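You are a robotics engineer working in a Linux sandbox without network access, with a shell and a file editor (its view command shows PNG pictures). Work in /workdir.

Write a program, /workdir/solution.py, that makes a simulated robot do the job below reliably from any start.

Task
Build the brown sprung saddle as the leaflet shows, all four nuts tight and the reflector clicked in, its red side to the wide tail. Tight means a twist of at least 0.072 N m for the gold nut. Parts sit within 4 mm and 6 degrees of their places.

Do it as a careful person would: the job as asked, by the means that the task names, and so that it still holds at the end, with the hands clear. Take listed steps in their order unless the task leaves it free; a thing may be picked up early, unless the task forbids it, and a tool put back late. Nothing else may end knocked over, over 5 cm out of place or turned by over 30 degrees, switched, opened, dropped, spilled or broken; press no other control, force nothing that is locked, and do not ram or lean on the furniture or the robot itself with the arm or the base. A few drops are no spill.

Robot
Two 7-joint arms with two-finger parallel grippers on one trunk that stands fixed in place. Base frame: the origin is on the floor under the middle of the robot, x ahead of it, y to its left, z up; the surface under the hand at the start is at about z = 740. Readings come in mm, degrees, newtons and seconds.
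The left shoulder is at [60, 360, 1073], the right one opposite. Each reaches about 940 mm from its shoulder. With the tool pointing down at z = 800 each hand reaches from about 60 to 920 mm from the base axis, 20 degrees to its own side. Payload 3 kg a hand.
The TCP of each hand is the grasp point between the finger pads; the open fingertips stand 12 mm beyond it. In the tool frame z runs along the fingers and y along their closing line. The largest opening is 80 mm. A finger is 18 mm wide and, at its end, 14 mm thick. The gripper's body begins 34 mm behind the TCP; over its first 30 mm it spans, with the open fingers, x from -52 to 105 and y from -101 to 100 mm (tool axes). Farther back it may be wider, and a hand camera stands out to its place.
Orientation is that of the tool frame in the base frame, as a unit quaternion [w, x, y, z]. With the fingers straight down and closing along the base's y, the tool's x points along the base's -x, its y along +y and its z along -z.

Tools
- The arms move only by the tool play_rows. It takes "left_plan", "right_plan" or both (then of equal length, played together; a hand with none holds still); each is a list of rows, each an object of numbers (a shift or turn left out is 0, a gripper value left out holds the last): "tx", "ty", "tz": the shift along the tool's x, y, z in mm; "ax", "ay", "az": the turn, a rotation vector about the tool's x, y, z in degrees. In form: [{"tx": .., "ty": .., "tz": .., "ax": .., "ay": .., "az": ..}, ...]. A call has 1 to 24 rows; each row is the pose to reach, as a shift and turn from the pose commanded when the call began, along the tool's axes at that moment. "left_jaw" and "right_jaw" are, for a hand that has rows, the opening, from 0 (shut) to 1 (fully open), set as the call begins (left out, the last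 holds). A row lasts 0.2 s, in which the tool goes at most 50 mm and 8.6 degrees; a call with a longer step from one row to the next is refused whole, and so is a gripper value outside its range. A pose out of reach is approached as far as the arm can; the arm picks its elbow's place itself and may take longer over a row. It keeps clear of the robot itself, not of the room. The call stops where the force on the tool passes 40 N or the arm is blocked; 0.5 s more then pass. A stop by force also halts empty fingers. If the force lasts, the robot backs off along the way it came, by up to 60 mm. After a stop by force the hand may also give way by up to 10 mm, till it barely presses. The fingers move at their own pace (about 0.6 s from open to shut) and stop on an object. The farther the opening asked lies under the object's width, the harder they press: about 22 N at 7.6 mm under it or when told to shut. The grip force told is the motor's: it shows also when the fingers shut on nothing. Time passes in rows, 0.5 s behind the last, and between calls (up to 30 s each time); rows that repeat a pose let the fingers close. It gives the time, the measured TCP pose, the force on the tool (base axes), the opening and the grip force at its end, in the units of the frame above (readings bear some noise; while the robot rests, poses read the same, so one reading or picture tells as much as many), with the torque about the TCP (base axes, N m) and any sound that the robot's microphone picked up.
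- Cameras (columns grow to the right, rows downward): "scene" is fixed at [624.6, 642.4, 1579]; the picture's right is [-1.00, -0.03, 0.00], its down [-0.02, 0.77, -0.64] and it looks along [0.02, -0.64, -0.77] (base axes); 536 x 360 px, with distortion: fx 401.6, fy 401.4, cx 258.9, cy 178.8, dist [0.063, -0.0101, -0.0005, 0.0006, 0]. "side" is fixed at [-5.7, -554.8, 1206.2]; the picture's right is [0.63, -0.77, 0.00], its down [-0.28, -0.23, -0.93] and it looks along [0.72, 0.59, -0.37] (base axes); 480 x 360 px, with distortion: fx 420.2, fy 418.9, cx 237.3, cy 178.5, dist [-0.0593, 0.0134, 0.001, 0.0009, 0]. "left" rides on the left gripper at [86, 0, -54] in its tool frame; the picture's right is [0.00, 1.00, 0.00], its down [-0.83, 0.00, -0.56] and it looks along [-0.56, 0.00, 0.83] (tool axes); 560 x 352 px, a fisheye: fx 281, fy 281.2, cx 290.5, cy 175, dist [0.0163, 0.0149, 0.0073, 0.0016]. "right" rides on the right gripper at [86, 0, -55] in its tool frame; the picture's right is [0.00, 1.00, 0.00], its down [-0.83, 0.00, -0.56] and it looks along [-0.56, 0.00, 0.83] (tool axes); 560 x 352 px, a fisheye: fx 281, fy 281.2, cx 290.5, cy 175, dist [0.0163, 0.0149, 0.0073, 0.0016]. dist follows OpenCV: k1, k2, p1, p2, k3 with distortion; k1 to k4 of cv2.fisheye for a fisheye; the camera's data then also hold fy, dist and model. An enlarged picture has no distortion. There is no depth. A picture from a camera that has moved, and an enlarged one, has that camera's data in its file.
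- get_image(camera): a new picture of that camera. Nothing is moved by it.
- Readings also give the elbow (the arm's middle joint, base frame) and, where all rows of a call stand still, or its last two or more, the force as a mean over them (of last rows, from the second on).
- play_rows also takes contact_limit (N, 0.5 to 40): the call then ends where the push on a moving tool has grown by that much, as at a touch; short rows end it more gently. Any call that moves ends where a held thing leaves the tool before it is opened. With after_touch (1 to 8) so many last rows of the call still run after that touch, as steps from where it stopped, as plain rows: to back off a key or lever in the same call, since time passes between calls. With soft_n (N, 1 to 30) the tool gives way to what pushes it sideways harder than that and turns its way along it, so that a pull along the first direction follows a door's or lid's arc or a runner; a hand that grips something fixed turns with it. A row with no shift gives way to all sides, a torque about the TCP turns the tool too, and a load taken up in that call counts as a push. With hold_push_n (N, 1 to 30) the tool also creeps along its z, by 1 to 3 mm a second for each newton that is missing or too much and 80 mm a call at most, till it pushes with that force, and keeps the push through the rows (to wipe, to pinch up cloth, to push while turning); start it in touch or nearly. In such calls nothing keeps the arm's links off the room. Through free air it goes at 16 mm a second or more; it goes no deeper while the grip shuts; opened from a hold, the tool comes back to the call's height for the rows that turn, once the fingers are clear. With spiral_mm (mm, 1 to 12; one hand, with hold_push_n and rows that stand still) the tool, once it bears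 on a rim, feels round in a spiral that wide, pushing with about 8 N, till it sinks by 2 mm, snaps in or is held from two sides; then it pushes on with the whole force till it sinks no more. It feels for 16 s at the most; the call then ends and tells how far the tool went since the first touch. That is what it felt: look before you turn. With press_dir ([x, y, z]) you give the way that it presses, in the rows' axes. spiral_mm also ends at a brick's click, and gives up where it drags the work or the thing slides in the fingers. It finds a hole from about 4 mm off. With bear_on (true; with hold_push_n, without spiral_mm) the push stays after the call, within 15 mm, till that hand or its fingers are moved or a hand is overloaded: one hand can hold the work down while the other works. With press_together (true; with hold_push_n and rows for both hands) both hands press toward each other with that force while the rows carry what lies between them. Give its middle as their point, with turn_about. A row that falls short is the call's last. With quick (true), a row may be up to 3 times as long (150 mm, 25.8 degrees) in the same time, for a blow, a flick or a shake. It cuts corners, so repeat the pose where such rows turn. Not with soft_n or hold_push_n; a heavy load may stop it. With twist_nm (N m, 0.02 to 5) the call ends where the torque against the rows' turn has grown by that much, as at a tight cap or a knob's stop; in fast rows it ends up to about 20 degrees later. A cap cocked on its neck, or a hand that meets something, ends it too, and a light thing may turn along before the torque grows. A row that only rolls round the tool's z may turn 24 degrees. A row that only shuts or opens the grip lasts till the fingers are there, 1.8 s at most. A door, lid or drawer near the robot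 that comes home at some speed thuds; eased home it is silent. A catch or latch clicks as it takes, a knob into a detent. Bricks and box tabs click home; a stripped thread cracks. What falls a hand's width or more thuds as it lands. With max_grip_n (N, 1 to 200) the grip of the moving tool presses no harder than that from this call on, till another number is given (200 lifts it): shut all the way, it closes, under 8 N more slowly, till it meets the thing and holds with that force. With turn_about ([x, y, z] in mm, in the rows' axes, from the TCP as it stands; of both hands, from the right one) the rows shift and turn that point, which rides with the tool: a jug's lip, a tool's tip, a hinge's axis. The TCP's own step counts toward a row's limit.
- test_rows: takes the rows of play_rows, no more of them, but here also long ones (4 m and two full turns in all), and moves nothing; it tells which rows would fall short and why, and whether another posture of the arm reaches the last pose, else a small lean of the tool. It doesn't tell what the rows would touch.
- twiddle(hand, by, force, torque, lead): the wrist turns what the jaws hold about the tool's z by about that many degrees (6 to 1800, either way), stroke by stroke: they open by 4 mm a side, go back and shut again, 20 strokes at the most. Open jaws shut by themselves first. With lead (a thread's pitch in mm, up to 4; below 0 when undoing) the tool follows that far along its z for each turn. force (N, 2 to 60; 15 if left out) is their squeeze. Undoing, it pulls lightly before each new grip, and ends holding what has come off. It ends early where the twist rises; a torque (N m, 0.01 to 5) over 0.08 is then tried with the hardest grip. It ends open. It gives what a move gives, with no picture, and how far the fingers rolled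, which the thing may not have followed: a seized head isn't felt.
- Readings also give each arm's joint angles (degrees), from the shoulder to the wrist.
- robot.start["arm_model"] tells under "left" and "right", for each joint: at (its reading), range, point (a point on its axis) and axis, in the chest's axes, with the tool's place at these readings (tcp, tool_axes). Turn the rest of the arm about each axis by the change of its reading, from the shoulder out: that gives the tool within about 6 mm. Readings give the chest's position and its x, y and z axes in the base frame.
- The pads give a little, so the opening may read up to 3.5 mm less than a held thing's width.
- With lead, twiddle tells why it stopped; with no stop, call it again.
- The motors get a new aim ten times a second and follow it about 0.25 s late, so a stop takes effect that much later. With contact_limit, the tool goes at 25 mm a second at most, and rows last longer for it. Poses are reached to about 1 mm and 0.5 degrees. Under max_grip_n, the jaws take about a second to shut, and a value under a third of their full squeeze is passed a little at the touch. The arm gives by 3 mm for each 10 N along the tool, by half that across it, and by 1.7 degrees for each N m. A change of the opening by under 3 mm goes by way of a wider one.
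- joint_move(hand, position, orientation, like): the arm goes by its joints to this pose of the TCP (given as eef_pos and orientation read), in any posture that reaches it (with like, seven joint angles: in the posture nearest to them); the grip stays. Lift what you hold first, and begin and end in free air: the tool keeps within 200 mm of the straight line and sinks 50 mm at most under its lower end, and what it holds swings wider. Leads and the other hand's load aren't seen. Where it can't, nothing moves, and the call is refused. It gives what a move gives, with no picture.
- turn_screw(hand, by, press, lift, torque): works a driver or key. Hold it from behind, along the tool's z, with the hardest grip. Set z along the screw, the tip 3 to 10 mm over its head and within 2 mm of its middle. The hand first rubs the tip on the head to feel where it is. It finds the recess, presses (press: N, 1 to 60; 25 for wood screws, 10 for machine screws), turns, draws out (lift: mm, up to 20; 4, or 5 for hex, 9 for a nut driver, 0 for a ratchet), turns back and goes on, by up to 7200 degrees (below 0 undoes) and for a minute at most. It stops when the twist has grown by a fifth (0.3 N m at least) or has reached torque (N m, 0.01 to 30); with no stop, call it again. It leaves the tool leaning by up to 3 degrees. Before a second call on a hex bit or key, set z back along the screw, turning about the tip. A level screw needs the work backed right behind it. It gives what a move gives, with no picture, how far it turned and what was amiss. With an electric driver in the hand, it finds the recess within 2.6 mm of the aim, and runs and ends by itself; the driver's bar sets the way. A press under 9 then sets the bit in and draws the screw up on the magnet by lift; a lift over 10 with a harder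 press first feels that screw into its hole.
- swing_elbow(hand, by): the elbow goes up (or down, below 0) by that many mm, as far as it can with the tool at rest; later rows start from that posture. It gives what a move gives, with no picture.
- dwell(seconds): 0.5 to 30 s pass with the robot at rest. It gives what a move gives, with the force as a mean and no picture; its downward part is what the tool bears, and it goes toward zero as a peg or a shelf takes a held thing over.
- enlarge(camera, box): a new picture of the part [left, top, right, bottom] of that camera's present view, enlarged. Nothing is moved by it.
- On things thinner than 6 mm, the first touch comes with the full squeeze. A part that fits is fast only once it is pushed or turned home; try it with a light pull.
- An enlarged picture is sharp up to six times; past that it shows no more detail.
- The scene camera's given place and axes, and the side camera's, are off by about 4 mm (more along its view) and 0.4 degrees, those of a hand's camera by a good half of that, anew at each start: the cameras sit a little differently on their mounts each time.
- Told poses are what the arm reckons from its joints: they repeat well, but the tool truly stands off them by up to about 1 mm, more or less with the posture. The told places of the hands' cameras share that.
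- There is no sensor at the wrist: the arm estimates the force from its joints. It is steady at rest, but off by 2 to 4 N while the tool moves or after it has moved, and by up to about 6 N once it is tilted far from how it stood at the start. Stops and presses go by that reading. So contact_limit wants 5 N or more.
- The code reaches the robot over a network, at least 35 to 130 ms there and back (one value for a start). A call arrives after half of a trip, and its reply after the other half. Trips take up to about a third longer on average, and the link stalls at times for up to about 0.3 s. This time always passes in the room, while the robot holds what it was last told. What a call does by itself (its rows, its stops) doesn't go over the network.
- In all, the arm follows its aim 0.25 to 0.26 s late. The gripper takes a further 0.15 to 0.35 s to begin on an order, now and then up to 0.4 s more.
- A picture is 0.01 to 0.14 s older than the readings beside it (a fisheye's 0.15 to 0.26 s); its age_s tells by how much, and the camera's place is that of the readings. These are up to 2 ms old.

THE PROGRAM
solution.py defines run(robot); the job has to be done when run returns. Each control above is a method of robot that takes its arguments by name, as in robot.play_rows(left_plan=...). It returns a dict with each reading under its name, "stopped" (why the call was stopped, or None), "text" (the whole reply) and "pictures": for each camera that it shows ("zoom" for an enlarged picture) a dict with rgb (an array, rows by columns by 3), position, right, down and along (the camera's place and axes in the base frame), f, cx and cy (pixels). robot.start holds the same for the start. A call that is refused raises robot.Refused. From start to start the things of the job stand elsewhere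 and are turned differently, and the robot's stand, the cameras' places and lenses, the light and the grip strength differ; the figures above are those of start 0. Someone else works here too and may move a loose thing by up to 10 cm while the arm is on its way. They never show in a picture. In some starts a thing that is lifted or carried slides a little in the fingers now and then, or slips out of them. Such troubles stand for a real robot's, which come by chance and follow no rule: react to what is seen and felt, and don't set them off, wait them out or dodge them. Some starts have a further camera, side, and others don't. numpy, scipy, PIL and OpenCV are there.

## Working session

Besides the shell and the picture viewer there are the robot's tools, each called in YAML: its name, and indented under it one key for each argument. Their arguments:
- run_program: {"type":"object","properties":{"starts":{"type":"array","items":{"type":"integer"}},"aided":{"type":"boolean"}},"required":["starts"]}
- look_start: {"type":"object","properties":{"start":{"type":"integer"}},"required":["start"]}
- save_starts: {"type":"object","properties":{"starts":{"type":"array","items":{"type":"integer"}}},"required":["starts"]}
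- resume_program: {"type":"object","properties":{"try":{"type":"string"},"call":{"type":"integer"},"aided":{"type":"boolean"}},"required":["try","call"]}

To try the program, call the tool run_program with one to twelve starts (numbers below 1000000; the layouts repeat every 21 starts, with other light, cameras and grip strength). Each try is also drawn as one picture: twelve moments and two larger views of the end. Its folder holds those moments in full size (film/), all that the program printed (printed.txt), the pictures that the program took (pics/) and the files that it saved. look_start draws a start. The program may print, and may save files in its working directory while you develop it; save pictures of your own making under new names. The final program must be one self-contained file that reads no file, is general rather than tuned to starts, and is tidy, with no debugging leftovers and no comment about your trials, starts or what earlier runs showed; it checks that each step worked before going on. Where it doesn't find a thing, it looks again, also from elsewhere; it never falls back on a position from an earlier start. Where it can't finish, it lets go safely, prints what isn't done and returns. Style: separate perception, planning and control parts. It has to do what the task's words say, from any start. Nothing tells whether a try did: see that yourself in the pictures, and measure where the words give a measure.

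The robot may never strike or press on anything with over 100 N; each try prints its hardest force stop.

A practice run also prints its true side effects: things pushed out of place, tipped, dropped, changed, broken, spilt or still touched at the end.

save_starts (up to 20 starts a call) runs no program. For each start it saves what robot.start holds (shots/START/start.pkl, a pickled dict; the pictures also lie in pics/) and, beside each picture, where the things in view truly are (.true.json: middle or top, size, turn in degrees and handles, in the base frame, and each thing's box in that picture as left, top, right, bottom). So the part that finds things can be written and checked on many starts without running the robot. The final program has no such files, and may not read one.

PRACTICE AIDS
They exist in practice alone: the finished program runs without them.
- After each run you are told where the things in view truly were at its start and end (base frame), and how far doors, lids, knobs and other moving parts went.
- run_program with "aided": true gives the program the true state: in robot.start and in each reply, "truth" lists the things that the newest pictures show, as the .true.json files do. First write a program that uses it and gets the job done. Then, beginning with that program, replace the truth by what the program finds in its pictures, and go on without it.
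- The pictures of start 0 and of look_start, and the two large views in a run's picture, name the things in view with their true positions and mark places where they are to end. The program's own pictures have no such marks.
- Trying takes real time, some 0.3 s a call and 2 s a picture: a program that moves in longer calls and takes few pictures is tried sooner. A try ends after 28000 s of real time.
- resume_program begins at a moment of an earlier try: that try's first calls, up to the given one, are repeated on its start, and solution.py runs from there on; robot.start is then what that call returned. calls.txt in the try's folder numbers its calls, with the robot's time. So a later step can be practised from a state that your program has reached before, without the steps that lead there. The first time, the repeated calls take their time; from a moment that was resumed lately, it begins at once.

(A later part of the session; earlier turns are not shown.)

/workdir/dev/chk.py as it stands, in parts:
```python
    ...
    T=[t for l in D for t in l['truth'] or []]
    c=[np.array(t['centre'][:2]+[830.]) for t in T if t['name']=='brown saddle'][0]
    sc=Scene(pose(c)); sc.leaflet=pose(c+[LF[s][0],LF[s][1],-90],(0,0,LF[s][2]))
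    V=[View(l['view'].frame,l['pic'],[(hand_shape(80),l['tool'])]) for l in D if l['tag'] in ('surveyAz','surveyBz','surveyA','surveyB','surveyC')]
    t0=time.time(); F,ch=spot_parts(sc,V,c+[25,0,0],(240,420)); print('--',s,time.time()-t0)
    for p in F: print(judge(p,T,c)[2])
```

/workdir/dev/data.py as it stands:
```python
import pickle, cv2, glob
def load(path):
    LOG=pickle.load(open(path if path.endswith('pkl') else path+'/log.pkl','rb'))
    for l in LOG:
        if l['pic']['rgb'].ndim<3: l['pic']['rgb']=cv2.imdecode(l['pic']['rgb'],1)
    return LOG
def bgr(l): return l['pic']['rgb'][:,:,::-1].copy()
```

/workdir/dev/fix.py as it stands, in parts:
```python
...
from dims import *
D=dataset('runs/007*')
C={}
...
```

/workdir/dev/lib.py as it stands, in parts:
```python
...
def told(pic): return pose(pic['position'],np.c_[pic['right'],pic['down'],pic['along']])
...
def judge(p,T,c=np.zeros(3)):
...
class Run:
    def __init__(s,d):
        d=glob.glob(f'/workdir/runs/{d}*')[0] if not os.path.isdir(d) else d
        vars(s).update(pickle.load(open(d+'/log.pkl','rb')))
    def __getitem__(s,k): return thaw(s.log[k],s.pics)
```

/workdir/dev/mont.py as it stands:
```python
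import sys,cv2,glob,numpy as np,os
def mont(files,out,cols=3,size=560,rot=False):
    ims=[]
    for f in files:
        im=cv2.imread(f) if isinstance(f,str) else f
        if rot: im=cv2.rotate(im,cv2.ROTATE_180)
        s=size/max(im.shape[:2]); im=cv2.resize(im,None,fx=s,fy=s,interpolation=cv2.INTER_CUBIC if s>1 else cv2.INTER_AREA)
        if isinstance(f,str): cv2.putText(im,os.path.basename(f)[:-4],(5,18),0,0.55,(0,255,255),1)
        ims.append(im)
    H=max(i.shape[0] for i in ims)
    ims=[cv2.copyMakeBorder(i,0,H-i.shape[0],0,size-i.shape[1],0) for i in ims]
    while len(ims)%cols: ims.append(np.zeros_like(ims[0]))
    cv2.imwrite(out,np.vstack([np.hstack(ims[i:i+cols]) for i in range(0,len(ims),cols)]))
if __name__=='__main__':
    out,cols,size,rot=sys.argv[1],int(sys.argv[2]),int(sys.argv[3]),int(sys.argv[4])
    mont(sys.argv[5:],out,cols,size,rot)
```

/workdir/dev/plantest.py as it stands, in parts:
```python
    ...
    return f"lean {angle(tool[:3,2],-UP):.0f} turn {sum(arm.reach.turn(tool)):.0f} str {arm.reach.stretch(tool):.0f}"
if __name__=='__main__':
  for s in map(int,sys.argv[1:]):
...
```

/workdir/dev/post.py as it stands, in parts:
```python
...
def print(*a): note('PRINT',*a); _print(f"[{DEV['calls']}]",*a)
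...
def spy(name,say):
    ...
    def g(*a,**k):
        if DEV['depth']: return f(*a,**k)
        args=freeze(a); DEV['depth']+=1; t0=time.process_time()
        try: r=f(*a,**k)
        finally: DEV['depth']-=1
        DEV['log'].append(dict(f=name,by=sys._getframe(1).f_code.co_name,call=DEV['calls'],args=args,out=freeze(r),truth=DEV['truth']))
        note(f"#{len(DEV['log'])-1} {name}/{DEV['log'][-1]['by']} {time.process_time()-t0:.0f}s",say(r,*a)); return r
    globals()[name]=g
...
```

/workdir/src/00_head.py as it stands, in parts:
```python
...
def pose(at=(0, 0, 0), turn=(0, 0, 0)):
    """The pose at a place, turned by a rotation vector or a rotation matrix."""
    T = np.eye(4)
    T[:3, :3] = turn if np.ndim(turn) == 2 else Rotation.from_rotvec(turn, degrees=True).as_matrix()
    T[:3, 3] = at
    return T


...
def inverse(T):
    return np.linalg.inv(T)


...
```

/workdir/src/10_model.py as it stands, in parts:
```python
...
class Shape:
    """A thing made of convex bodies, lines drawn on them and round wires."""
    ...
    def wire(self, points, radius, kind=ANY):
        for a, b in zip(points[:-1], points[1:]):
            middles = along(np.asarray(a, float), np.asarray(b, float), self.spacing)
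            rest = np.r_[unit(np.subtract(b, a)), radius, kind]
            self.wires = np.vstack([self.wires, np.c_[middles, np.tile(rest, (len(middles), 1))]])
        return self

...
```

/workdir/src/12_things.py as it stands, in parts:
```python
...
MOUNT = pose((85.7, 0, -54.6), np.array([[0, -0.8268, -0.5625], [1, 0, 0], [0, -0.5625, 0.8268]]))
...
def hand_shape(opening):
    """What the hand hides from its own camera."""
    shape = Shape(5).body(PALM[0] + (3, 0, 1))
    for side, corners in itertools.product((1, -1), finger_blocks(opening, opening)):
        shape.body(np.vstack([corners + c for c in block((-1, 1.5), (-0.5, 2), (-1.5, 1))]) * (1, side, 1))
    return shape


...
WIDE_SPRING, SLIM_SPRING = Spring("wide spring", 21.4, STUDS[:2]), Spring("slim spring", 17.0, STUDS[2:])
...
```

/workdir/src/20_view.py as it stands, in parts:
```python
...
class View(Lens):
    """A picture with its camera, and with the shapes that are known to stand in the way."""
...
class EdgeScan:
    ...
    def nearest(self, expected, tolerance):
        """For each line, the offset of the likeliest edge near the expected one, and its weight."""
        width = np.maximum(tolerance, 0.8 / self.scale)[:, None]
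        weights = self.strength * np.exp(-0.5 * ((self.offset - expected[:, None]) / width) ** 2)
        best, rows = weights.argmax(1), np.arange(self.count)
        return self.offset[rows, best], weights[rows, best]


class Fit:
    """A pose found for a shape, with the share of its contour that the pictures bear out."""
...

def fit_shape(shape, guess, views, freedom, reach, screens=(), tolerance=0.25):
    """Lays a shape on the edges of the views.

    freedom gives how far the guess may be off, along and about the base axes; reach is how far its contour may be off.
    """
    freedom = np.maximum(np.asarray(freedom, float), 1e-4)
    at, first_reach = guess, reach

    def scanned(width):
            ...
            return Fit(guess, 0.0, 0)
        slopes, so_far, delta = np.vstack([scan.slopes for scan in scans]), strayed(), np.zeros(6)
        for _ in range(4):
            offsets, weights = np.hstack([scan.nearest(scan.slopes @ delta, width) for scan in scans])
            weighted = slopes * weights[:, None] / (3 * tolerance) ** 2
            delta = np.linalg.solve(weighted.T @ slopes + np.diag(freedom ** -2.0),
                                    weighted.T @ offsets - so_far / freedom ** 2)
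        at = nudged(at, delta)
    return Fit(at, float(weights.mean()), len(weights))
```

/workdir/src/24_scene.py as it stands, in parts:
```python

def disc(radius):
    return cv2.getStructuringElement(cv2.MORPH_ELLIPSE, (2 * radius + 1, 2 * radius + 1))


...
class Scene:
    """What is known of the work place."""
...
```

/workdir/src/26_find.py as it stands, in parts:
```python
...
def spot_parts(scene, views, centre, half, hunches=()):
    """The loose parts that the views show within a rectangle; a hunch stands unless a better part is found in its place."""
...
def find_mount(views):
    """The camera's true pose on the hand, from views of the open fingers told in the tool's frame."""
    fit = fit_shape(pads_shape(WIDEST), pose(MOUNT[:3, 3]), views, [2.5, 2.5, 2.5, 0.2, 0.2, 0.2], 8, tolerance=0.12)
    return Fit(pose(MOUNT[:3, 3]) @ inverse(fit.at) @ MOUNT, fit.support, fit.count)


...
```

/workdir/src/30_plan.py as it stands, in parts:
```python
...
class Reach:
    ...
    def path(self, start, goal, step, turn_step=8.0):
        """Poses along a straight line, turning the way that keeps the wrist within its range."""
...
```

```bash
cd /workdir; cat dev/chk.py; cat > dev/spotall.py <<'E'
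"""spotall.py [spring] : spot_parts on the recorded surveys, judged against the truth"""
import sys,time; sys.path.insert(0,'dev')
from lib import *
def old_sets():
    for f in sorted(glob.glob('runs/007*')):
        LOG=load(f+'/log.pkl'); mounts={}
        for h in('left','right'):
            mounts[h]=find_mount([View(MOUNT,l['pic']) for l in LOG if l['tag']=='fingers' and l['hand']==h]).at
        T=[]
        for l in LOG:
            l['view']=View(told(l['pic'])@inverse(MOUNT)@mounts[l['hand']],l['pic'],[(hand_shape(round(l['w'])),told(l['pic'])@inverse(MOUNT))])
            for t in l['truth'] or []:
                if not any(t['name']==u['name'] and np.linalg.norm(np.subtract(t['centre'],u['centre']))<8 for u in T): T.append(t)
        s=[t for t in T if t['name']=='brown saddle'][0]
        sc=Scene(pose(np.add(s['centre'],(0,0,5))),None)
        yield f,sc,[l['view'] for l in LOG if l['tag'] in('surveyAz','surveyBz')],sc.board[:3,3]+(20,0,0),(280,470),T
        G={}
        for l in LOG:
            if 'aim' in l: G.setdefault(l['tag'][:-2],[]).append(l)
        for k,ls in G.items():
            if 'spring' in k and 'cap' not in k: yield f+k,sc,[l['view'] for l in ls],ls[0]['aim'],(85,85),T
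def new_sets(runs):
    for run in runs:
        R=Run(run)
        for k,l in enumerate(R.log):
            if l['f']=='spot_parts' and (l['by']=='_chart' or k<45):
                T=[]
                for m in R.log[max(0,k-1):k+1][::-1]+R.log[:5]+R.log[k:k+40]:
                    for t in m['truth']:
                        if not any(t['name']==u['name'] and np.linalg.norm(np.subtract(t['centre'],u['centre']))<8 for u in T): T.append(t)
                yield (f'{run}#{k}',*R[k]['args'][:4],T)
if __name__=='__main__':
    only=sys.argv[1] if len(sys.argv)>1 else ''
    for name,sc,V,c,half,T in itertools.chain(old_sets(),new_sets(['015_start5','015_start3'])):
        if only: sc.missing=lambda kind:2*(kind.name.endswith(only))
        t0=time.process_time(); F=spot_parts(sc,V,c,half); print(name,len(V),f'{time.process_time()-t0:.0f}s')
        for p in F: print('   ',judge(p,T,sc.board[:3,3])[2])
E
OMP_NUM_THREADS=1 OPENBLAS_NUM_THREADS=1 timeout 550 python3 dev/spotall.py spring > /tmp/glint.txt; cat /tmp/glint.txt | cut -c1-130
```

```text
import sys; sys.path.insert(0,'dev')
from dims import *
import time
LF={1:(246,44,-7.6),2:(240,68,-1.8),15:(217,2,2.6)}
for s in (1,2,15):
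    D=dataset(f'runs/007_start{s}')
    T=[t for l in D for t in l['truth'] or []]
    c=[np.array(t['centre'][:2]+[830.]) for t in T if t['name']=='brown saddle'][0]
    sc=Scene(pose(c)); sc.leaflet=pose(c+[LF[s][0],LF[s][1],-90],(0,0,LF[s][2]))
    V=[View(l['view'].frame,l['pic'],[(hand_shape(80),l['tool'])]) for l in D if l['tag'] in ('surveyAz','surveyBz','surveyA','surveyB','surveyC')]
    t0=time.time(); F,ch=spot_parts(sc,V,c+[25,0,0],(240,420)); print('--',s,time.time()-t0)
    for p in F: print(judge(p,T,c)[2])
runs/007_start1 4 8s
    ok    slim spring sup 0.24 sc 0.59 at [  14. -344.  -57.] err [ 1.5  1.4 -1.9] tilt 1/0 
    ok    slim spring sup 0.34 sc 0.57 at [ -63. -311.  -54.] err [-0.1  1.6  1.3] tilt 1/0 
    POSE  wide spring sup 0.25 sc 0.52 at [-131.  210.  -64.] err [ 7.5 -0.1 -9.3] tilt 8/0 
    ok    wide spring sup 0.24 sc 0.46 at [-112.  340.  -54.] err [0.4 0.3 0.7] tilt 1/0 
    KIND  slim spring sup 0.19 sc 0.21 at [-149.  211.  -52.] err [-9.8  1.   2.7] tilt 1/0 
    FALSE wide spring sup 0.18 sc 0.21 at [242. -80. -60.] 
runs/007_start1wide coil spring#1 2 1s
    ok    wide spring sup 0.40 sc 0.48 at [-139.  210.  -56.] err [ 0.1  0.3 -1.1] tilt 1/0 
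runs/007_start1wide coil spring#3 2 1s
    ok    wide spring sup 0.36 sc 0.49 at [-112.  341.  -55.] err [0.  0.6 0.1] tilt 1/0 
    FALSE slim spring sup 0.13 sc 0.17 at [-54. 262. -51.] 
runs/007_start1slim coil spring#5 2 3s
    ok    slim spring sup 0.29 sc 0.54 at [ -63. -312.  -55.] err [0.3 1.3 0.1] tilt 1/0 
    POSE  slim spring sup 0.32 sc 0.41 at [   9. -343.  -53.] err [-3.   2.2  2.1] tilt 3/0 
runs/007_start1slim coil spring#7 2 1s
    ok    slim spring sup 0.27 sc 0.51 at [  12. -344.  -53.] err [-0.1  0.7  1.7] tilt 0/0 
runs/007_start15 4 7s
    KIND  slim spring sup 0.19 sc 0.61 at [-136.  171.  -62.] err [10.2 -2.3 -6.8] tilt 84/0 
    POSE  slim spring sup 0.24 sc 0.50 at [ 180. -102.  -60.] err [ 2.7 -0.4  7.1] tilt 1/0 
    ok    wide spring sup 0.35 sc 0.48 at [-75. 328. -54.] err [0.4 0.1 1.3] tilt 1/0 
    ok    slim spring sup 0.25 sc 0.41 at [ 206. -280.  -71.] err [1.6 1.1 1.7] tilt 90/90 
    FALSE wide spring sup 0.21 sc 0.25 at [ 252. -125.  -66.] 
    FALSE slim spring sup 0.15 sc 0.24 at [ 19. 296. -60.] 
runs/007_start15wide coil spring#1 2 1s
    ok    wide spring sup 0.43 sc 0.47 at [-146.  172.  -57.] err [ 0.  -0.7 -2.4] tilt 1/0 
runs/007_start15wide coil spring#3 2 2s
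    ok    wide spring sup 0.26 sc 0.48 at [-76. 329. -52.] err [-0.6  0.7  2.8] tilt 1/0 
runs/007_start15slim coil spring#5 2 3s
    ok    slim spring sup 0.24 sc 0.48 at [ 178. -103.  -65.] err [ 1.4 -0.7  2.2] tilt 1/0 
runs/007_start15slim coil spring#7 2 2s
    ok    slim spring sup 0.18 sc 0.50 at [ 204. -281.  -72.] err [0.2 0.1 0.9] tilt 90/90 
runs/007_start2 4 8s
    ok    slim spring sup 0.31 sc 0.57 at [ -88. -348.  -52.] err [-1.3  0.1  3.1] tilt 0/0 
    FALSE slim spring sup 0.23 sc 0.52 at [-115.  355.  -73.] 
    ok    slim spring sup 0.30 sc 0.47 at [ -25. -304.  -54.] err [-1.  -0.2  1.3] tilt 1/0 
    POSE  wide spring sup 0.27 sc 0.46 at [-130.  345.  -50.] err [-2.8 -0.6  4.7] tilt 1/0 
    ok    wide spring sup 0.33 sc 0.42 at [-47. 297. -56.] err [-0.5  1.  -0.9] tilt 1/0 
    FALSE slim spring sup 0.14 sc 0.18 at [241. -75. -64.] 
    FALSE slim spring sup 0.12 sc 0.16 at [ 16. 297. -60.] 
    FALSE slim spring sup 0.13 sc 0.16 at [282.  71. -66.] 
runs/007_start2wide coil spring#1 2 1s
    ok    wide spring sup 0.31 sc 0.50 at [-47. 297. -56.] err [-0.   0.8 -1.1] tilt 1/0 
    FALSE wide spring sup 0.14 sc 0.18 at [ -6. 297. -53.] 
runs/007_start2wide coil spring#3 2 1s
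    KIND  slim spring sup 0.45 sc 0.50 at [-56. 299. -50.] err [-8.8  2.8  5. ] tilt 1/0 
    ok    wide spring sup 0.28 sc 0.48 at [-127.  347.  -56.] err [-0.1  0.7 -0.8] tilt 1/0 
runs/007_start2slim coil spring#5 2 1s
    ok    slim spring sup 0.32 sc 0.55 at [ -24. -304.  -55.] err [-0.1  0.1  0.3] tilt 1/0 
runs/007_start2slim coil spring#7 2 2s
    POSE  slim spring sup 0.50 sc 0.62 at [ -26. -305.  -50.] err [-1.5 -1.4  5.2] tilt 1/0 
    ok    slim spring sup 0.29 sc 0.52 at [ -87. -348.  -53.] err [-0.1  0.2  1.6] tilt 1/0 
015_start5#5 6 10s
    ok    slim spring sup 0.29 sc 0.46 at [ -50. -150.  -53.] err [0.1 0.1 2. ] tilt 1/0 
    POSE  wide spring sup 0.18 sc 0.42 at [-19. 357. -52.] err [-0.3  0.   3.5] tilt 1/0 
    ok    slim spring sup 0.23 sc 0.40 at [ -47. -341.  -54.] err [-0.   1.   0.6] tilt 0/0 
    ok    wide spring sup 0.30 sc 0.34 at [-60. 159. -54.] err [-0.   0.2  1.5] tilt 1/0 
    FALSE slim spring sup 0.12 sc 0.20 at [ 16. 296. -51.] 
    FALSE slim spring sup 0.11 sc 0.16 at [ 17. 192. -45.] 
015_start5#10 2 1s
    ok    wide spring sup 0.43 sc 0.47 at [-60. 160. -55.] err [0.  0.8 0.3] tilt 1/0 
015_start5#17 2 1s
    ok    slim spring sup 0.38 sc 0.47 at [ -49. -341.  -55.] err [-1.1  1.6 -0.1] tilt 1/0 
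015_start5#21 2 2s
    ok    wide spring sup 0.43 sc 0.47 at [-60. 159. -55.] err [ 0.4  0.7 -0. ] tilt 1/0 
015_start5#27 2 2s
    ok    wide spring sup 0.43 sc 0.46 at [-60. 159. -54.] err [0.3 0.7 0.6] tilt 1/0 
015_start5#33 2 2s
    ok    wide spring sup 0.50 sc 0.46 at [-62. 159. -54.] err [-1.7  0.3  0.9] tilt 0/0 
015_start5#41 2 3s
    ok    wide spring sup 0.32 sc 0.46 at [-19. 358. -53.] err [-0.3  0.9  2.1] tilt 1/0 
015_start5#63 8 14s
    POSE  slim spring sup 0.35 sc 0.39 at [ -52. -148.  -52.] err [-1.3  2.3  2.6] tilt 0/0 
    ok    slim spring sup 0.27 sc 0.32 at [ -48. -340.  -53.] err [-0.1  1.9  2.2] tilt 1/0 
    FALSE slim spring sup 0.11 sc 0.20 at [ 18. 192. -59.] 
    FALSE slim spring sup 0.11 sc 0.15 at [131. 216. -63.] 
015_start5#64 8 9s
    ok    slim spring sup 0.30 sc 0.47 at [ -50. -150.  -53.] err [ 0.8 -0.2  2.4] tilt 1/0 
    ok    slim spring sup 0.26 sc 0.36 at [ -48. -342.  -54.] err [-0.2  0.6  0.8] tilt 2/0 
    FALSE slim spring sup 0.11 sc 0.21 at [ 20. 193. -53.] 
    FALSE slim spring sup 0.10 sc 0.11 at [ 21. 296. -55.] 
015_start5#65 6 10s
    ok    slim spring sup 0.30 sc 0.46 at [ -50. -150.  -52.] err [ 0.3 -0.2  2.6] tilt 1/0 
    KIND  wide spring sup 0.14 sc 0.42 at [ -44. -344.  -52.] err [ 3.8 -1.8  2.9] tilt 1/0 
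    FALSE wide spring sup 0.12 sc 0.25 at [-55. -36.  13.] 
    FALSE slim spring sup 0.12 sc 0.18 at [ 18. 296. -46.] 
    KIND  slim spring sup 0.18 sc 0.16 at [-60. -58.  20.] err [ 0.2 -2.6 -2.6] tilt 2/0 
015_start5#70 8 12s
    ok    slim spring sup 0.35 sc 0.41 at [ -51. -148.  -53.] err [-0.9  2.2  2.1] tilt 0/0 
    ok    slim spring sup 0.27 sc 0.36 at [ -48. -340.  -53.] err [-0.1  1.9  2.3] tilt 1/0 
    FALSE slim spring sup 0.12 sc 0.20 at [ 20. 190. -61.] 
    FALSE slim spring sup 0.10 sc 0.13 at [ 22. 302. -51.] 
015_start5#71 8 12s
    ok    slim spring sup 0.30 sc 0.47 at [ -50. -151.  -53.] err [ 0.6 -0.8  2. ] tilt 1/0 
    ok    slim spring sup 0.27 sc 0.38 at [ -48. -342.  -55.] err [-0.2 -0.1  0.5] tilt 3/0 
    FALSE slim spring sup 0.12 sc 0.21 at [ 20. 191. -51.] 
    FALSE wide spring sup 0.16 sc 0.16 at [-40. -55.  12.] 
    FALSE slim spring sup 0.11 sc 0.12 at [ 21. 296. -54.] 
015_start5#75 6 11s
    ok    slim spring sup 0.30 sc 0.45 at [ -50. -150.  -55.] err [-0.  -0.2 -0.1] tilt 1/0 
    ok    slim spring sup 0.23 sc 0.42 at [ -47. -342.  -55.] err [0.  0.3 0.1] tilt 0/0 
    FALSE wide spring sup 0.11 sc 0.23 at [-51. -30.  17.] 
    FALSE slim spring sup 0.11 sc 0.19 at [ 18. 296. -47.] 
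    KIND  slim spring sup 0.17 sc 0.17 at [-60. -59.  24.] err [ 0.1 -3.9  0.6] tilt 1/0 
    FALSE slim spring sup 0.11 sc 0.15 at [ 17. 193. -49.] 
015_start5#79 8 14s
    ok    slim spring sup 0.38 sc 0.41 at [ -52. -148.  -53.] err [-1.1  2.   2.2] tilt 0/0 
    ok    slim spring sup 0.28 sc 0.34 at [ -47. -340.  -53.] err [-0.1  2.   1.9] tilt 1/0 
    FALSE slim spring sup 0.10 sc 0.18 at [ 16. 196. -61.] 
    FALSE slim spring sup 0.11 sc 0.15 at [131. 216. -63.] 
015_start5#80 8 12s
    ok    slim spring sup 0.30 sc 0.46 at [ -49. -151.  -54.] err [ 1.  -0.3  1.5] tilt 1/0 
    ok    slim spring sup 0.26 sc 0.39 at [ -47. -342.  -54.] err [0.1 0.6 0.7] tilt 1/0 
    FALSE slim spring sup 0.11 sc 0.21 at [ 21. 192. -53.] 
    FALSE wide spring sup 0.16 sc 0.15 at [-44. -54.  14.] 
    FALSE slim spring sup 0.11 sc 0.12 at [ 20. 295. -53.] 
015_start5#81 6 12s
    ok    slim spring sup 0.28 sc 0.44 at [ -50. -150.  -55.] err [ 0.2  0.3 -0.3] tilt 1/0 
    ok    slim spring sup 0.23 sc 0.43 at [ -47. -341.  -55.] err [0.3 0.8 0.1] tilt 1/0 
    FALSE slim spring sup 0.11 sc 0.25 at [-52. -37.  19.] 
    FALSE slim spring sup 0.12 sc 0.18 at [ 18. 295. -51.] 
015_start5#84 8 14s
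    ok    slim spring sup 0.37 sc 0.42 at [ -51. -148.  -53.] err [-1.   2.3  2. ] tilt 0/0 
    ok    slim spring sup 0.28 sc 0.34 at [ -48. -340.  -53.] err [-0.2  1.9  1.8] tilt 1/0 
    FALSE wide spring sup 0.11 sc 0.17 at [135. 215. -56.] 
    FALSE slim spring sup 0.10 sc 0.16 at [ 22. 190. -52.] 
    FALSE wide spring sup 0.12 sc 0.14 at [-72. -46.  17.] 
015_start5#85 8 13s
    ok    slim spring sup 0.29 sc 0.47 at [ -50. -151.  -53.] err [ 0.8 -1.   1.6] tilt 2/0 
    ok    slim spring sup 0.27 sc 0.39 at [ -48. -343.  -54.] err [-0.3 -0.3  0.9] tilt 3/0 
    FALSE slim spring sup 0.11 sc 0.20 at [ 20. 193. -53.] 
    FALSE wide spring sup 0.15 sc 0.14 at [-40. -55.  12.] 
    FALSE slim spring sup 0.10 sc 0.12 at [ 20. 296. -53.] 
015_start5#89 6 11s
    ok    slim spring sup 0.29 sc 0.43 at [ -50. -150.  -53.] err [ 0.3 -0.1  2.2] tilt 1/0 
    ok    slim spring sup 0.23 sc 0.41 at [ -47. -341.  -55.] err [0.2 0.9 0.3] tilt 0/0 
    FALSE wide spring sup 0.11 sc 0.20 at [-52. -28.  19.] 
    FALSE slim spring sup 0.12 sc 0.18 at [ 16. 296. -49.] 
    KIND  slim spring sup 0.19 sc 0.17 at [-61. -58.  21.] err [-0.4 -2.6 -2.1] tilt 2/0 
015_start5#93 8 14s
    ok    slim spring sup 0.37 sc 0.42 at [ -51. -148.  -53.] err [-0.9  2.2  2.1] tilt 0/0 
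    ok    slim spring sup 0.28 sc 0.35 at [ -48. -340.  -53.] err [-0.2  2.2  2.1] tilt 1/0 
    FALSE slim spring sup 0.11 sc 0.15 at [ 24. 193. -52.] 
    FALSE wide spring sup 0.11 sc 0.15 at [-72. -46.  17.] 
    FALSE slim spring sup 0.11 sc 0.13 at [ 22. 301. -50.] 
015_start5#94 8 13s
    ok    slim spring sup 0.30 sc 0.48 at [ -49. -151.  -53.] err [ 1.  -0.4  1.7] tilt 1/0 
    ok    slim spring sup 0.27 sc 0.39 at [ -48. -342.  -54.] err [-0.2  0.2  0.7] tilt 2/0 
    FALSE slim spring sup 0.11 sc 0.20 at [ 21. 192. -51.] 
    FALSE wide spring sup 0.15 sc 0.14 at [-41. -56.  13.] 
    FALSE slim spring sup 0.10 sc 0.12 at [ 21. 296. -55.] 
015_start5#95 6 11s
    ok    slim spring sup 0.30 sc 0.44 at [ -50. -150.  -53.] err [0.5 0.1 1.6] tilt 1/0 
    KIND  wide spring sup 0.13 sc 0.41 at [ -43. -344.  -53.] err [ 4.7 -1.5  2.2] tilt 0/0 
    FALSE slim spring sup 0.11 sc 0.19 at [ 18. 295. -51.] 
    KIND  slim spring sup 0.18 sc 0.17 at [-65. -58.  24.] err [-4.2 -2.5  0.7] tilt 1/0 
    FALSE wide spring sup 0.11 sc 0.14 at [ 14. 198. -55.] 
015_start5#96 8 13s
    ok    slim spring sup 0.36 sc 0.40 at [ -52. -148.  -53.] err [-1.1  2.3  1.7] tilt 0/0 
    ok    slim spring sup 0.28 sc 0.32 at [ -48. -340.  -54.] err [-0.4  1.8  1.4] tilt 1/0 
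    FALSE wide spring sup 0.12 sc 0.14 at [-72. -46.  17.] 
    FALSE wide spring sup 0.11 sc 0.14 at [ 14. 196. -52.] 
015_start5#97 8 11s
    ok    slim spring sup 0.30 sc 0.47 at [ -50. -151.  -53.] err [ 0.6 -0.6  1.6] tilt 1/0 
    ok    slim spring sup 0.25 sc 0.40 at [ -47. -342.  -55.] err [-0.1 -0.   0.4] tilt 2/0 
    FALSE slim spring sup 0.11 sc 0.20 at [ 20. 193. -53.] 
    FALSE wide spring sup 0.17 sc 0.14 at [-44. -55.  14.] 
    FALSE slim spring sup 0.11 sc 0.12 at [ 20. 296. -52.] 
015_start5#98 6 10s
    ok    slim spring sup 0.29 sc 0.46 at [ -50. -151.  -53.] err [ 0.3 -0.4  2.3] tilt 2/0 
    ok    slim spring sup 0.23 sc 0.42 at [ -47. -341.  -55.] err [0.5 0.9 0.3] tilt 1/0 
    FALSE wide spring sup 0.10 sc 0.23 at [-51. -30.  16.] 
    FALSE slim spring sup 0.11 sc 0.20 at [ 18. 296. -47.] 
    FALSE slim spring sup 0.11 sc 0.17 at [-60. -68.  15.] 
    FALSE slim spring sup 0.11 sc 0.14 at [ 16. 193. -48.] 
015_start5#102 8 12s
    ok    slim spring sup 0.37 sc 0.41 at [ -51. -148.  -53.] err [-1.   2.2  1.9] tilt 0/0 
    ok    slim spring sup 0.27 sc 0.32 at [ -48. -341.  -53.] err [-0.1  1.6  1.8] tilt 1/0 
    FALSE slim spring sup 0.10 sc 0.15 at [135. 216. -64.] 
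    FALSE slim spring sup 0.10 sc 0.14 at [ 16. 198. -58.] 
    FALSE wide spring sup 0.12 sc 0.14 at [-72. -46.  17.] 
    FALSE slim spring sup 0.11 sc 0.14 at [ 24. 292. -58.] 
015_start5#103 8 11s
    ok    slim spring sup 0.29 sc 0.48 at [ -50. -150.  -53.] err [ 0.7 -0.2  1.8] tilt 1/0 
    ok    slim spring sup 0.27 sc 0.38 at [ -48. -342.  -54.] err [-0.3  0.1  0.6] tilt 3/0 
    FALSE slim spring sup 0.11 sc 0.20 at [ 20. 191. -51.] 
    FALSE wide spring sup 0.17 sc 0.14 at [-44. -56.  13.] 
    FALSE slim spring sup 0.10 sc 0.13 at [ 21. 296. -54.] 
015_start5#104 6 10s
    ok    slim spring sup 0.29 sc 0.46 at [ -50. -150.  -53.] err [ 0.4 -0.   1.6] tilt 1/0 
    ok    slim spring sup 0.23 sc 0.40 at [ -47. -341.  -55.] err [0.4 0.8 0.1] tilt 1/0 
    FALSE slim spring sup 0.11 sc 0.23 at [-53. -37.  19.] 
    FALSE slim spring sup 0.10 sc 0.19 at [ 19. 296. -54.] 
    KIND  slim spring sup 0.12 sc 0.17 at [-62. -68.  16.] err [ -1.3 -12.8  -7.4] tilt 89/0 
    FALSE slim spring sup 0.11 sc 0.14 at [ 16. 193. -48.] 
015_start3#5 6 9s
    ok    slim spring sup 0.47 sc 0.50 at [-145. -286.  -55.] err [ 0.8  1.  -0.1] tilt 0/0 
    ok    slim spring sup 0.43 sc 0.47 at [-123. -233.  -54.] err [0.8 0.9 0.7] tilt 0/0 
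    FALSE wide spring sup 0.13 sc 0.35 at [ 120. -216.  -53.] 
    ok    wide spring sup 0.23 sc 0.30 at [-184.  230.  -67.] err [-1.   0.2 -0.2] tilt 3/0 
    ok    wide spring sup 0.22 sc 0.26 at [-95. 161. -54.] err [-0.1  0.8  1. ] tilt 1/0 
015_start3#9 2 2s
    ok    wide spring sup 0.30 sc 0.49 at [-183.  231.  -67.] err [-0.1  1.3  0. ] tilt 1/0 
    FALSE wide spring sup 0.28 sc 0.41 at [-105.  167.  -44.] 
015_start3#22 2 3s
    ok    wide spring sup 0.33 sc 0.47 at [-103.  242.  -54.] err [-0.3  1.1  1.3] tilt 1/0 
    KIND  slim spring sup 0.27 sc 0.33 at [-97. 166. -50.] err [-2.6  5.5  4.6] tilt 1/0 
015_start3#29 2 2s
    ok    wide spring sup 0.34 sc 0.47 at [-104.  241.  -54.] err [0.3 0.7 0.9] tilt 1/0 
    KIND  slim spring sup 0.25 sc 0.31 at [-98. 166. -53.] err [-2.7  5.8  2.3] tilt 1/0 
015_start3#36 2 3s
    ok    wide spring sup 0.34 sc 0.47 at [-103.  243.  -54.] err [0.5 1.5 0.8] tilt 1/0 
    FALSE wide spring sup 0.10 sc 0.31 at [-101.  182.  -58.] 
015_start3#43 2 2s
    ok    wide spring sup 0.33 sc 0.47 at [-104.  241.  -54.] err [-0.4  0.6  1.2] tilt 1/0 
    KIND  slim spring sup 0.25 sc 0.32 at [-98. 166. -52.] err [-3.6  5.9  3.3] tilt 1/0 
```

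```bash
cd /workdir; cat > dev/spotall.py <<'E'
"""spotall.py [only] [patch] : spot_parts on the recorded surveys, judged against the truth"""
import sys,time,collections; sys.path.insert(0,'dev')
import lib
if len(sys.argv)>2 and __name__=='__main__': exec(open(sys.argv[2]).read(),vars(lib))
from lib import *
def old_sets(only):
    for f in sorted(glob.glob('runs/007*')):
        LOG=load(f+'/log.pkl'); mounts={}
        for h in('left','right'):
            mounts[h]=find_mount([View(MOUNT,l['pic']) for l in LOG if l['tag']=='fingers' and l['hand']==h]).at
        T=[]
        for l in LOG:
            l['view']=View(told(l['pic'])@inverse(MOUNT)@mounts[l['hand']],l['pic'],[(hand_shape(round(l['w'])),told(l['pic'])@inverse(MOUNT))])
            for t in l['truth'] or []:
                if not any(t['name']==u['name'] and np.linalg.norm(np.subtract(t['centre'],u['centre']))<8 for u in T): T.append(t)
        s=[t for t in T if t['name']=='brown saddle'][0]
        sc=Scene(pose(np.add(s['centre'],(0,0,5))),None)
        LF={1:(246,44,-7.6),2:(240,68,-1.8),15:(217,2,2.6)}[int(f.split('start')[1])]
        sc.leaflet=pose(sc.board[:3,3]+[LF[0],LF[1],-90],(0,0,LF[2]))
        yield f[5:],sc,[l['view'] for l in LOG if l['tag'] in('surveyAz','surveyBz')],sc.board[:3,3]+(20,0,0),(280,470),T,None
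        G={}
        for l in LOG:
            if 'aim' in l: G.setdefault(l['tag'][:-2],[]).append(l)
        for k,ls in G.items():
            if k.split('#')[0].endswith(only): yield f[5:]+k,sc,[l['view'] for l in ls],ls[0]['aim'],(85,85),T,ls[0]['aim']
def new_sets(runs):
    for run,ks in runs:
        R=Run(run)
        for k in ks:
            T=[]
            for m in R.log[max(0,k-1):k+1][::-1]+R.log[:5]+R.log[k:k+40]:
                for t in m['truth']:
                    if not any(t['name']==u['name'] and np.linalg.norm(np.subtract(t['centre'],u['centre']))<8 for u in T): T.append(t)
            a=R[k]['args']
            yield (f'{run}#{k}',*a[:4],T,a[2] if R.log[k]['by']=='inspect' else None)
SETS=[('015_start5',(5,10,17,33,41,60,62,63,64,65)),('015_start3',(5,9,22,29))]
if __name__=='__main__':
    only=sys.argv[1] if len(sys.argv)>1 else ''; only=only.strip('-')
    S=collections.defaultdict(list); cpu=0
    for name,sc,V,c,half,T,aim in itertools.chain(old_sets(only),new_sets(SETS)):
        if only: sc.missing=lambda kind:2*(kind.name.endswith(only))
        t0=time.process_time(); F=spot_parts(sc,V,c,half); cpu+=time.process_time()-t0
        for p in F:
            ok,t,txt=judge(p,T,sc.board[:3,3]); where='survey' if aim is None else 'close' if np.linalg.norm(p.at[:3,3]-aim)<35 else 'aside'
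            S[p.kind.name.split()[-1],where,ok].append(p.support)
            if ok!='ok' and (where=='close' or where=='survey' and ok!='FALSE'): print(name,where,txt)
    for k in sorted(S): print(k,len(S[k]),np.percentile(S[k],[0,25,50,75,100]).round(2))
    print('cpu',cpu)
E
cat > /tmp/p1.py <<'E'
def spring_shape(radius):
    turns = np.linspace(-2.5, 2.5, 101)
    heights = np.interp(turns, [-2.5, -1.73, 1.73, 2.5], [-21.4, -18.4, 18.4, 21.4])
    around = 2 * np.pi * (turns + 2.5)
    return Shape(2.5).wire(np.c_[radius * np.cos(around), radius * np.sin(around), heights], 2.25)
for k in (WIDE_SPRING,SLIM_SPRING):
    k.shape=spring_shape(k.radius-2.45); k.tolerance=.25; k.doubtful=.05
CH=float(os.environ.get('CH',0))
src=open('/workdir/src/20_view.py').read()
src=src[src.index('def fit_shape'):src.index('def disc')].replace("    return Fit(at, float(weights.mean()), len(weights))",
"""    chance=np.mean([np.hstack([scan.nearest(scan.slopes@delta+o*np.maximum(tolerance,.8/scan.scale),tolerance)[1] for scan in scans]).mean() for o in (-5,-3.5,3.5,5)])
    return Fit(at, float(weights.mean()-CH*chance), len(weights))""")
exec(src)
E
export OMP_NUM_THREADS=1 OPENBLAS_NUM_THREADS=1; (CH=0 timeout 550 python3 dev/spotall.py spring /tmp/p1.py > /tmp/e0.txt &  CH=1 timeout 550 python3 dev/spotall.py spring /tmp/p1.py > /tmp/e1.txt; wait); cut -c1-150 /tmp/e0.txt /tmp/e1.txt
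```

```text
Traceback (most recent call last):
  File "/workdir/dev/spotall.py", line 4, in <module>
    if len(sys.argv)>2 and __name__=='__main__': exec(open(sys.argv[2]).read(),vars(lib))
                                                 ~~~~^^^^^^^^^^^^^^^^^^^^^^^^^^^^^^^^^^^^
  File "<string>", line 10, in <module>
ValueError: substring not found
Traceback (most recent call last):
  File "/workdir/dev/spotall.py", line 4, in <module>
    if len(sys.argv)>2 and __name__=='__main__': exec(open(sys.argv[2]).read(),vars(lib))
                                                 ~~~~^^^^^^^^^^^^^^^^^^^^^^^^^^^^^^^^^^^^
  File "<string>", line 10, in <module>
ValueError: substring not found
```

```bash
cd /workdir; sed -i "s/src=src\[src.index('def fit_shape'):src.index('def disc')\]/src=src[src.index('def fit_shape'):].split('def disc')[0]/" /tmp/p1.py
export OMP_NUM_THREADS=1 OPENBLAS_NUM_THREADS=1; (CH=0 timeout 550 python3 dev/spotall.py spring /tmp/p1.py > /tmp/e0.txt &  CH=1 timeout 550 python3 dev/spotall.py spring /tmp/p1.py > /tmp/e1.txt; wait); cut -c1-150 /tmp/e0.txt /tmp/e1.txt
```

```text
007_start1 survey POSE  slim spring sup 0.63 sc 0.59 at [  14. -345.  -60.] err [ 1.6  0.2 -5.3] tilt 12/0 
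007_start1 survey POSE  wide spring sup 0.65 sc 0.46 at [-110.  341.  -59.] err [ 2.4  1.3 -4.4] tilt 1/0 
007_start1slim coil spring#5 close FALSE slim spring sup 0.07 sc 0.12 at [ -30. -313.  -50.] 
007_start15 survey POSE  wide spring sup 0.44 sc 0.61 at [-142.  170.  -60.] err [ 4.4 -2.5 -5. ] tilt 82/0 
007_start15 survey POSE  slim spring sup 0.57 sc 0.50 at [ 176. -104.  -62.] err [-0.8 -1.9  5. ] tilt 2/0 
007_start15 survey POSE  slim spring sup 0.57 sc 0.41 at [ 208. -283.  -72.] err [ 3.9 -1.8  0.5] tilt 87/90 
007_start15wide coil spring#3 close FALSE slim spring sup 0.10 sc 0.42 at [-60. 328. -60.] 
007_start15slim coil spring#5 close POSE  slim spring sup 0.65 sc 0.48 at [ 179. -101.  -70.] err [ 2.   1.2 -2.8] tilt 0/0 
007_start15slim coil spring#5 close FALSE wide spring sup 0.14 sc 0.31 at [197. -87. -80.] 
007_start15slim coil spring#7 close FALSE slim spring sup 0.21 sc 0.13 at [ 225. -281.  -88.] 
007_start2 survey POSE  wide spring sup 0.66 sc 0.46 at [-127.  347.  -55.] err [-0.3  1.2 -0.2] tilt 12/0 
007_start2 survey POSE  wide spring sup 0.60 sc 0.42 at [-47. 297. -61.] err [-0.1  1.  -5.5] tilt 1/0 
007_start2wide coil spring#1 close FALSE slim spring sup 0.26 sc 0.18 at [-13. 294. -59.] 
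007_start2slim coil spring#7 close FALSE slim spring sup 0.10 sc 0.14 at [ -58. -355.  -62.] 
015_start5#10 close FALSE slim spring sup 0.16 sc 0.42 at [-41. 159. -67.] 
015_start5#41 close FALSE slim spring sup 0.15 sc 0.32 at [  4. 350. -66.] 
015_start5#60 close FALSE slim spring sup 0.33 sc 0.32 at [-48. -55.  14.] 
015_start5#63 survey POSE  slim spring sup 0.57 sc 0.32 at [ -47. -341.  -59.] err [ 0.5  1.7 -3.6] tilt 1/0 
015_start5#64 survey POSE  slim spring sup 0.48 sc 0.36 at [ -49. -338.  -49.] err [-1.5  4.3  6.1] tilt 9/0 
015_start5#65 survey KIND  wide spring sup 0.43 sc 0.42 at [ -48. -346.  -62.] err [-1.  -3.8 -6.7] tilt 3/0 
015_start5#65 survey POSE  wide spring sup 0.57 sc 0.16 at [-60. -54.  16.] err [ 0.9  1.5 -6.6] tilt 2/0 
015_start3#5 survey POSE  slim spring sup 0.66 sc 0.47 at [-121. -233.  -58.] err [ 2.5  0.8 -3.4] tilt 0/0 
015_start3#9 close FALSE slim spring sup 0.17 sc 0.27 at [-165.  230.  -62.] 
015_start3#22 close FALSE slim spring sup 0.14 sc 0.13 at [-83. 268. -57.] 
015_start3#29 close FALSE slim spring sup 0.15 sc 0.16 at [-79. 263. -62.] 
('spring', 'aside', 'FALSE') 14 [0.07 0.12 0.15 0.18 0.27]
('spring', 'aside', 'KIND') 1 [0.68 0.68 0.68 0.68 0.68]
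('spring', 'aside', 'POSE') 4 [0.57 0.6  0.63 0.65 0.65]
('spring', 'aside', 'ok') 1 [0.7 0.7 0.7 0.7 0.7]
('spring', 'close', 'FALSE') 12 [0.07 0.13 0.15 0.18 0.33]
('spring', 'close', 'POSE') 1 [0.65 0.65 0.65 0.65 0.65]
('spring', 'close', 'ok') 19 [0.4  0.61 0.62 0.65 0.69]
('spring', 'survey', 'FALSE') 36 [0.12 0.21 0.27 0.29 0.68]
('spring', 'survey', 'KIND') 1 [0.43 0.43 0.43 0.43 0.43]
('spring', 'survey', 'POSE') 11 [0.44 0.57 0.57 0.64 0.66]
('spring', 'survey', 'ok') 14 [0.48 0.56 0.6  0.62 0.66]
cpu 180.79011173100002
007_start1 survey POSE  slim spring sup 0.11 sc 0.59 at [  14. -345.  -60.] err [ 1.6  0.2 -5.3] tilt 12/0 
007_start1 survey POSE  slim spring sup 0.14 sc 0.57 at [ -62. -312.  -52.] err [1.1 1.5 3.3] tilt 3/0 
007_start1 survey KIND  slim spring sup 0.19 sc 0.52 at [-128.  209.  -60.] err [10.7 -1.2 -4.9] tilt 18/0 
007_start1 survey POSE  wide spring sup 0.20 sc 0.46 at [-110.  341.  -59.] err [ 2.4  1.3 -4.4] tilt 1/0 
007_start1 survey KIND  wide spring sup 0.07 sc 0.13 at [ 192. -296.  -75.] err [-10.7  -2.2   9.7] tilt 6/90 
007_start15 survey KIND  slim spring sup 0.10 sc 0.61 at [-142.  171.  -69.] err [  3.9  -2.4 -13.7] tilt 89/0 
007_start15 survey POSE  slim spring sup 0.11 sc 0.50 at [ 176. -104.  -62.] err [-0.8 -1.9  5. ] tilt 2/0 
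007_start15 survey POSE  slim spring sup 0.10 sc 0.41 at [ 208. -283.  -72.] err [ 3.9 -1.8  0.5] tilt 87/90 
007_start15slim coil spring#5 close FALSE slim spring sup 0.07 sc 0.31 at [193. -89. -81.] 
007_start15slim coil spring#7 close FALSE slim spring sup 0.11 sc 0.13 at [ 225. -281.  -88.] 
007_start2 survey POSE  slim spring sup 0.13 sc 0.47 at [ -26. -303.  -52.] err [-2.   0.7  2.9] tilt 8/0 
007_start2 survey KIND  slim spring sup 0.16 sc 0.46 at [-132.  346.  -51.] err [-4.6 -0.5  4.3] tilt 85/0 
007_start2 survey POSE  wide spring sup 0.13 sc 0.42 at [-47. 297. -61.] err [-0.1  1.  -5.5] tilt 1/0 
015_start5#10 close FALSE slim spring sup 0.08 sc 0.42 at [-41. 159. -67.] 
015_start5#41 close FALSE slim spring sup 0.06 sc 0.32 at [  4. 350. -66.] 
015_start5#63 survey POSE  slim spring sup 0.15 sc 0.32 at [ -47. -341.  -59.] err [ 0.3  1.4 -4. ] tilt 2/0 
015_start5#64 survey POSE  slim spring sup 0.10 sc 0.36 at [ -49. -338.  -49.] err [-1.5  4.3  6.1] tilt 9/0 
015_start5#65 survey KIND  wide spring sup 0.06 sc 0.42 at [ -43. -347.  -60.] err [ 4.4 -5.1 -5.3] tilt 2/0 
015_start3#5 survey POSE  slim spring sup 0.19 sc 0.47 at [-121. -233.  -58.] err [ 2.5  0.8 -3.4] tilt 0/0 
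('spring', 'aside', 'FALSE') 9 [0.05 0.06 0.07 0.08 0.14]
('spring', 'aside', 'KIND') 1 [0.21 0.21 0.21 0.21 0.21]
('spring', 'aside', 'POSE') 4 [0.2  0.21 0.22 0.23 0.24]
('spring', 'aside', 'ok') 1 [0.23 0.23 0.23 0.23 0.23]
('spring', 'close', 'FALSE') 4 [0.06 0.07 0.08 0.09 0.11]
('spring', 'close', 'ok') 21 [0.08 0.17 0.18 0.2  0.29]
('spring', 'survey', 'FALSE') 24 [0.05 0.06 0.07 0.09 0.22]
('spring', 'survey', 'KIND') 5 [0.06 0.07 0.1  0.16 0.19]
('spring', 'survey', 'POSE') 10 [0.1  0.11 0.13 0.14 0.2 ]
('spring', 'survey', 'ok') 13 [0.12 0.15 0.15 0.16 0.18]
cpu 180.21446699300006
```

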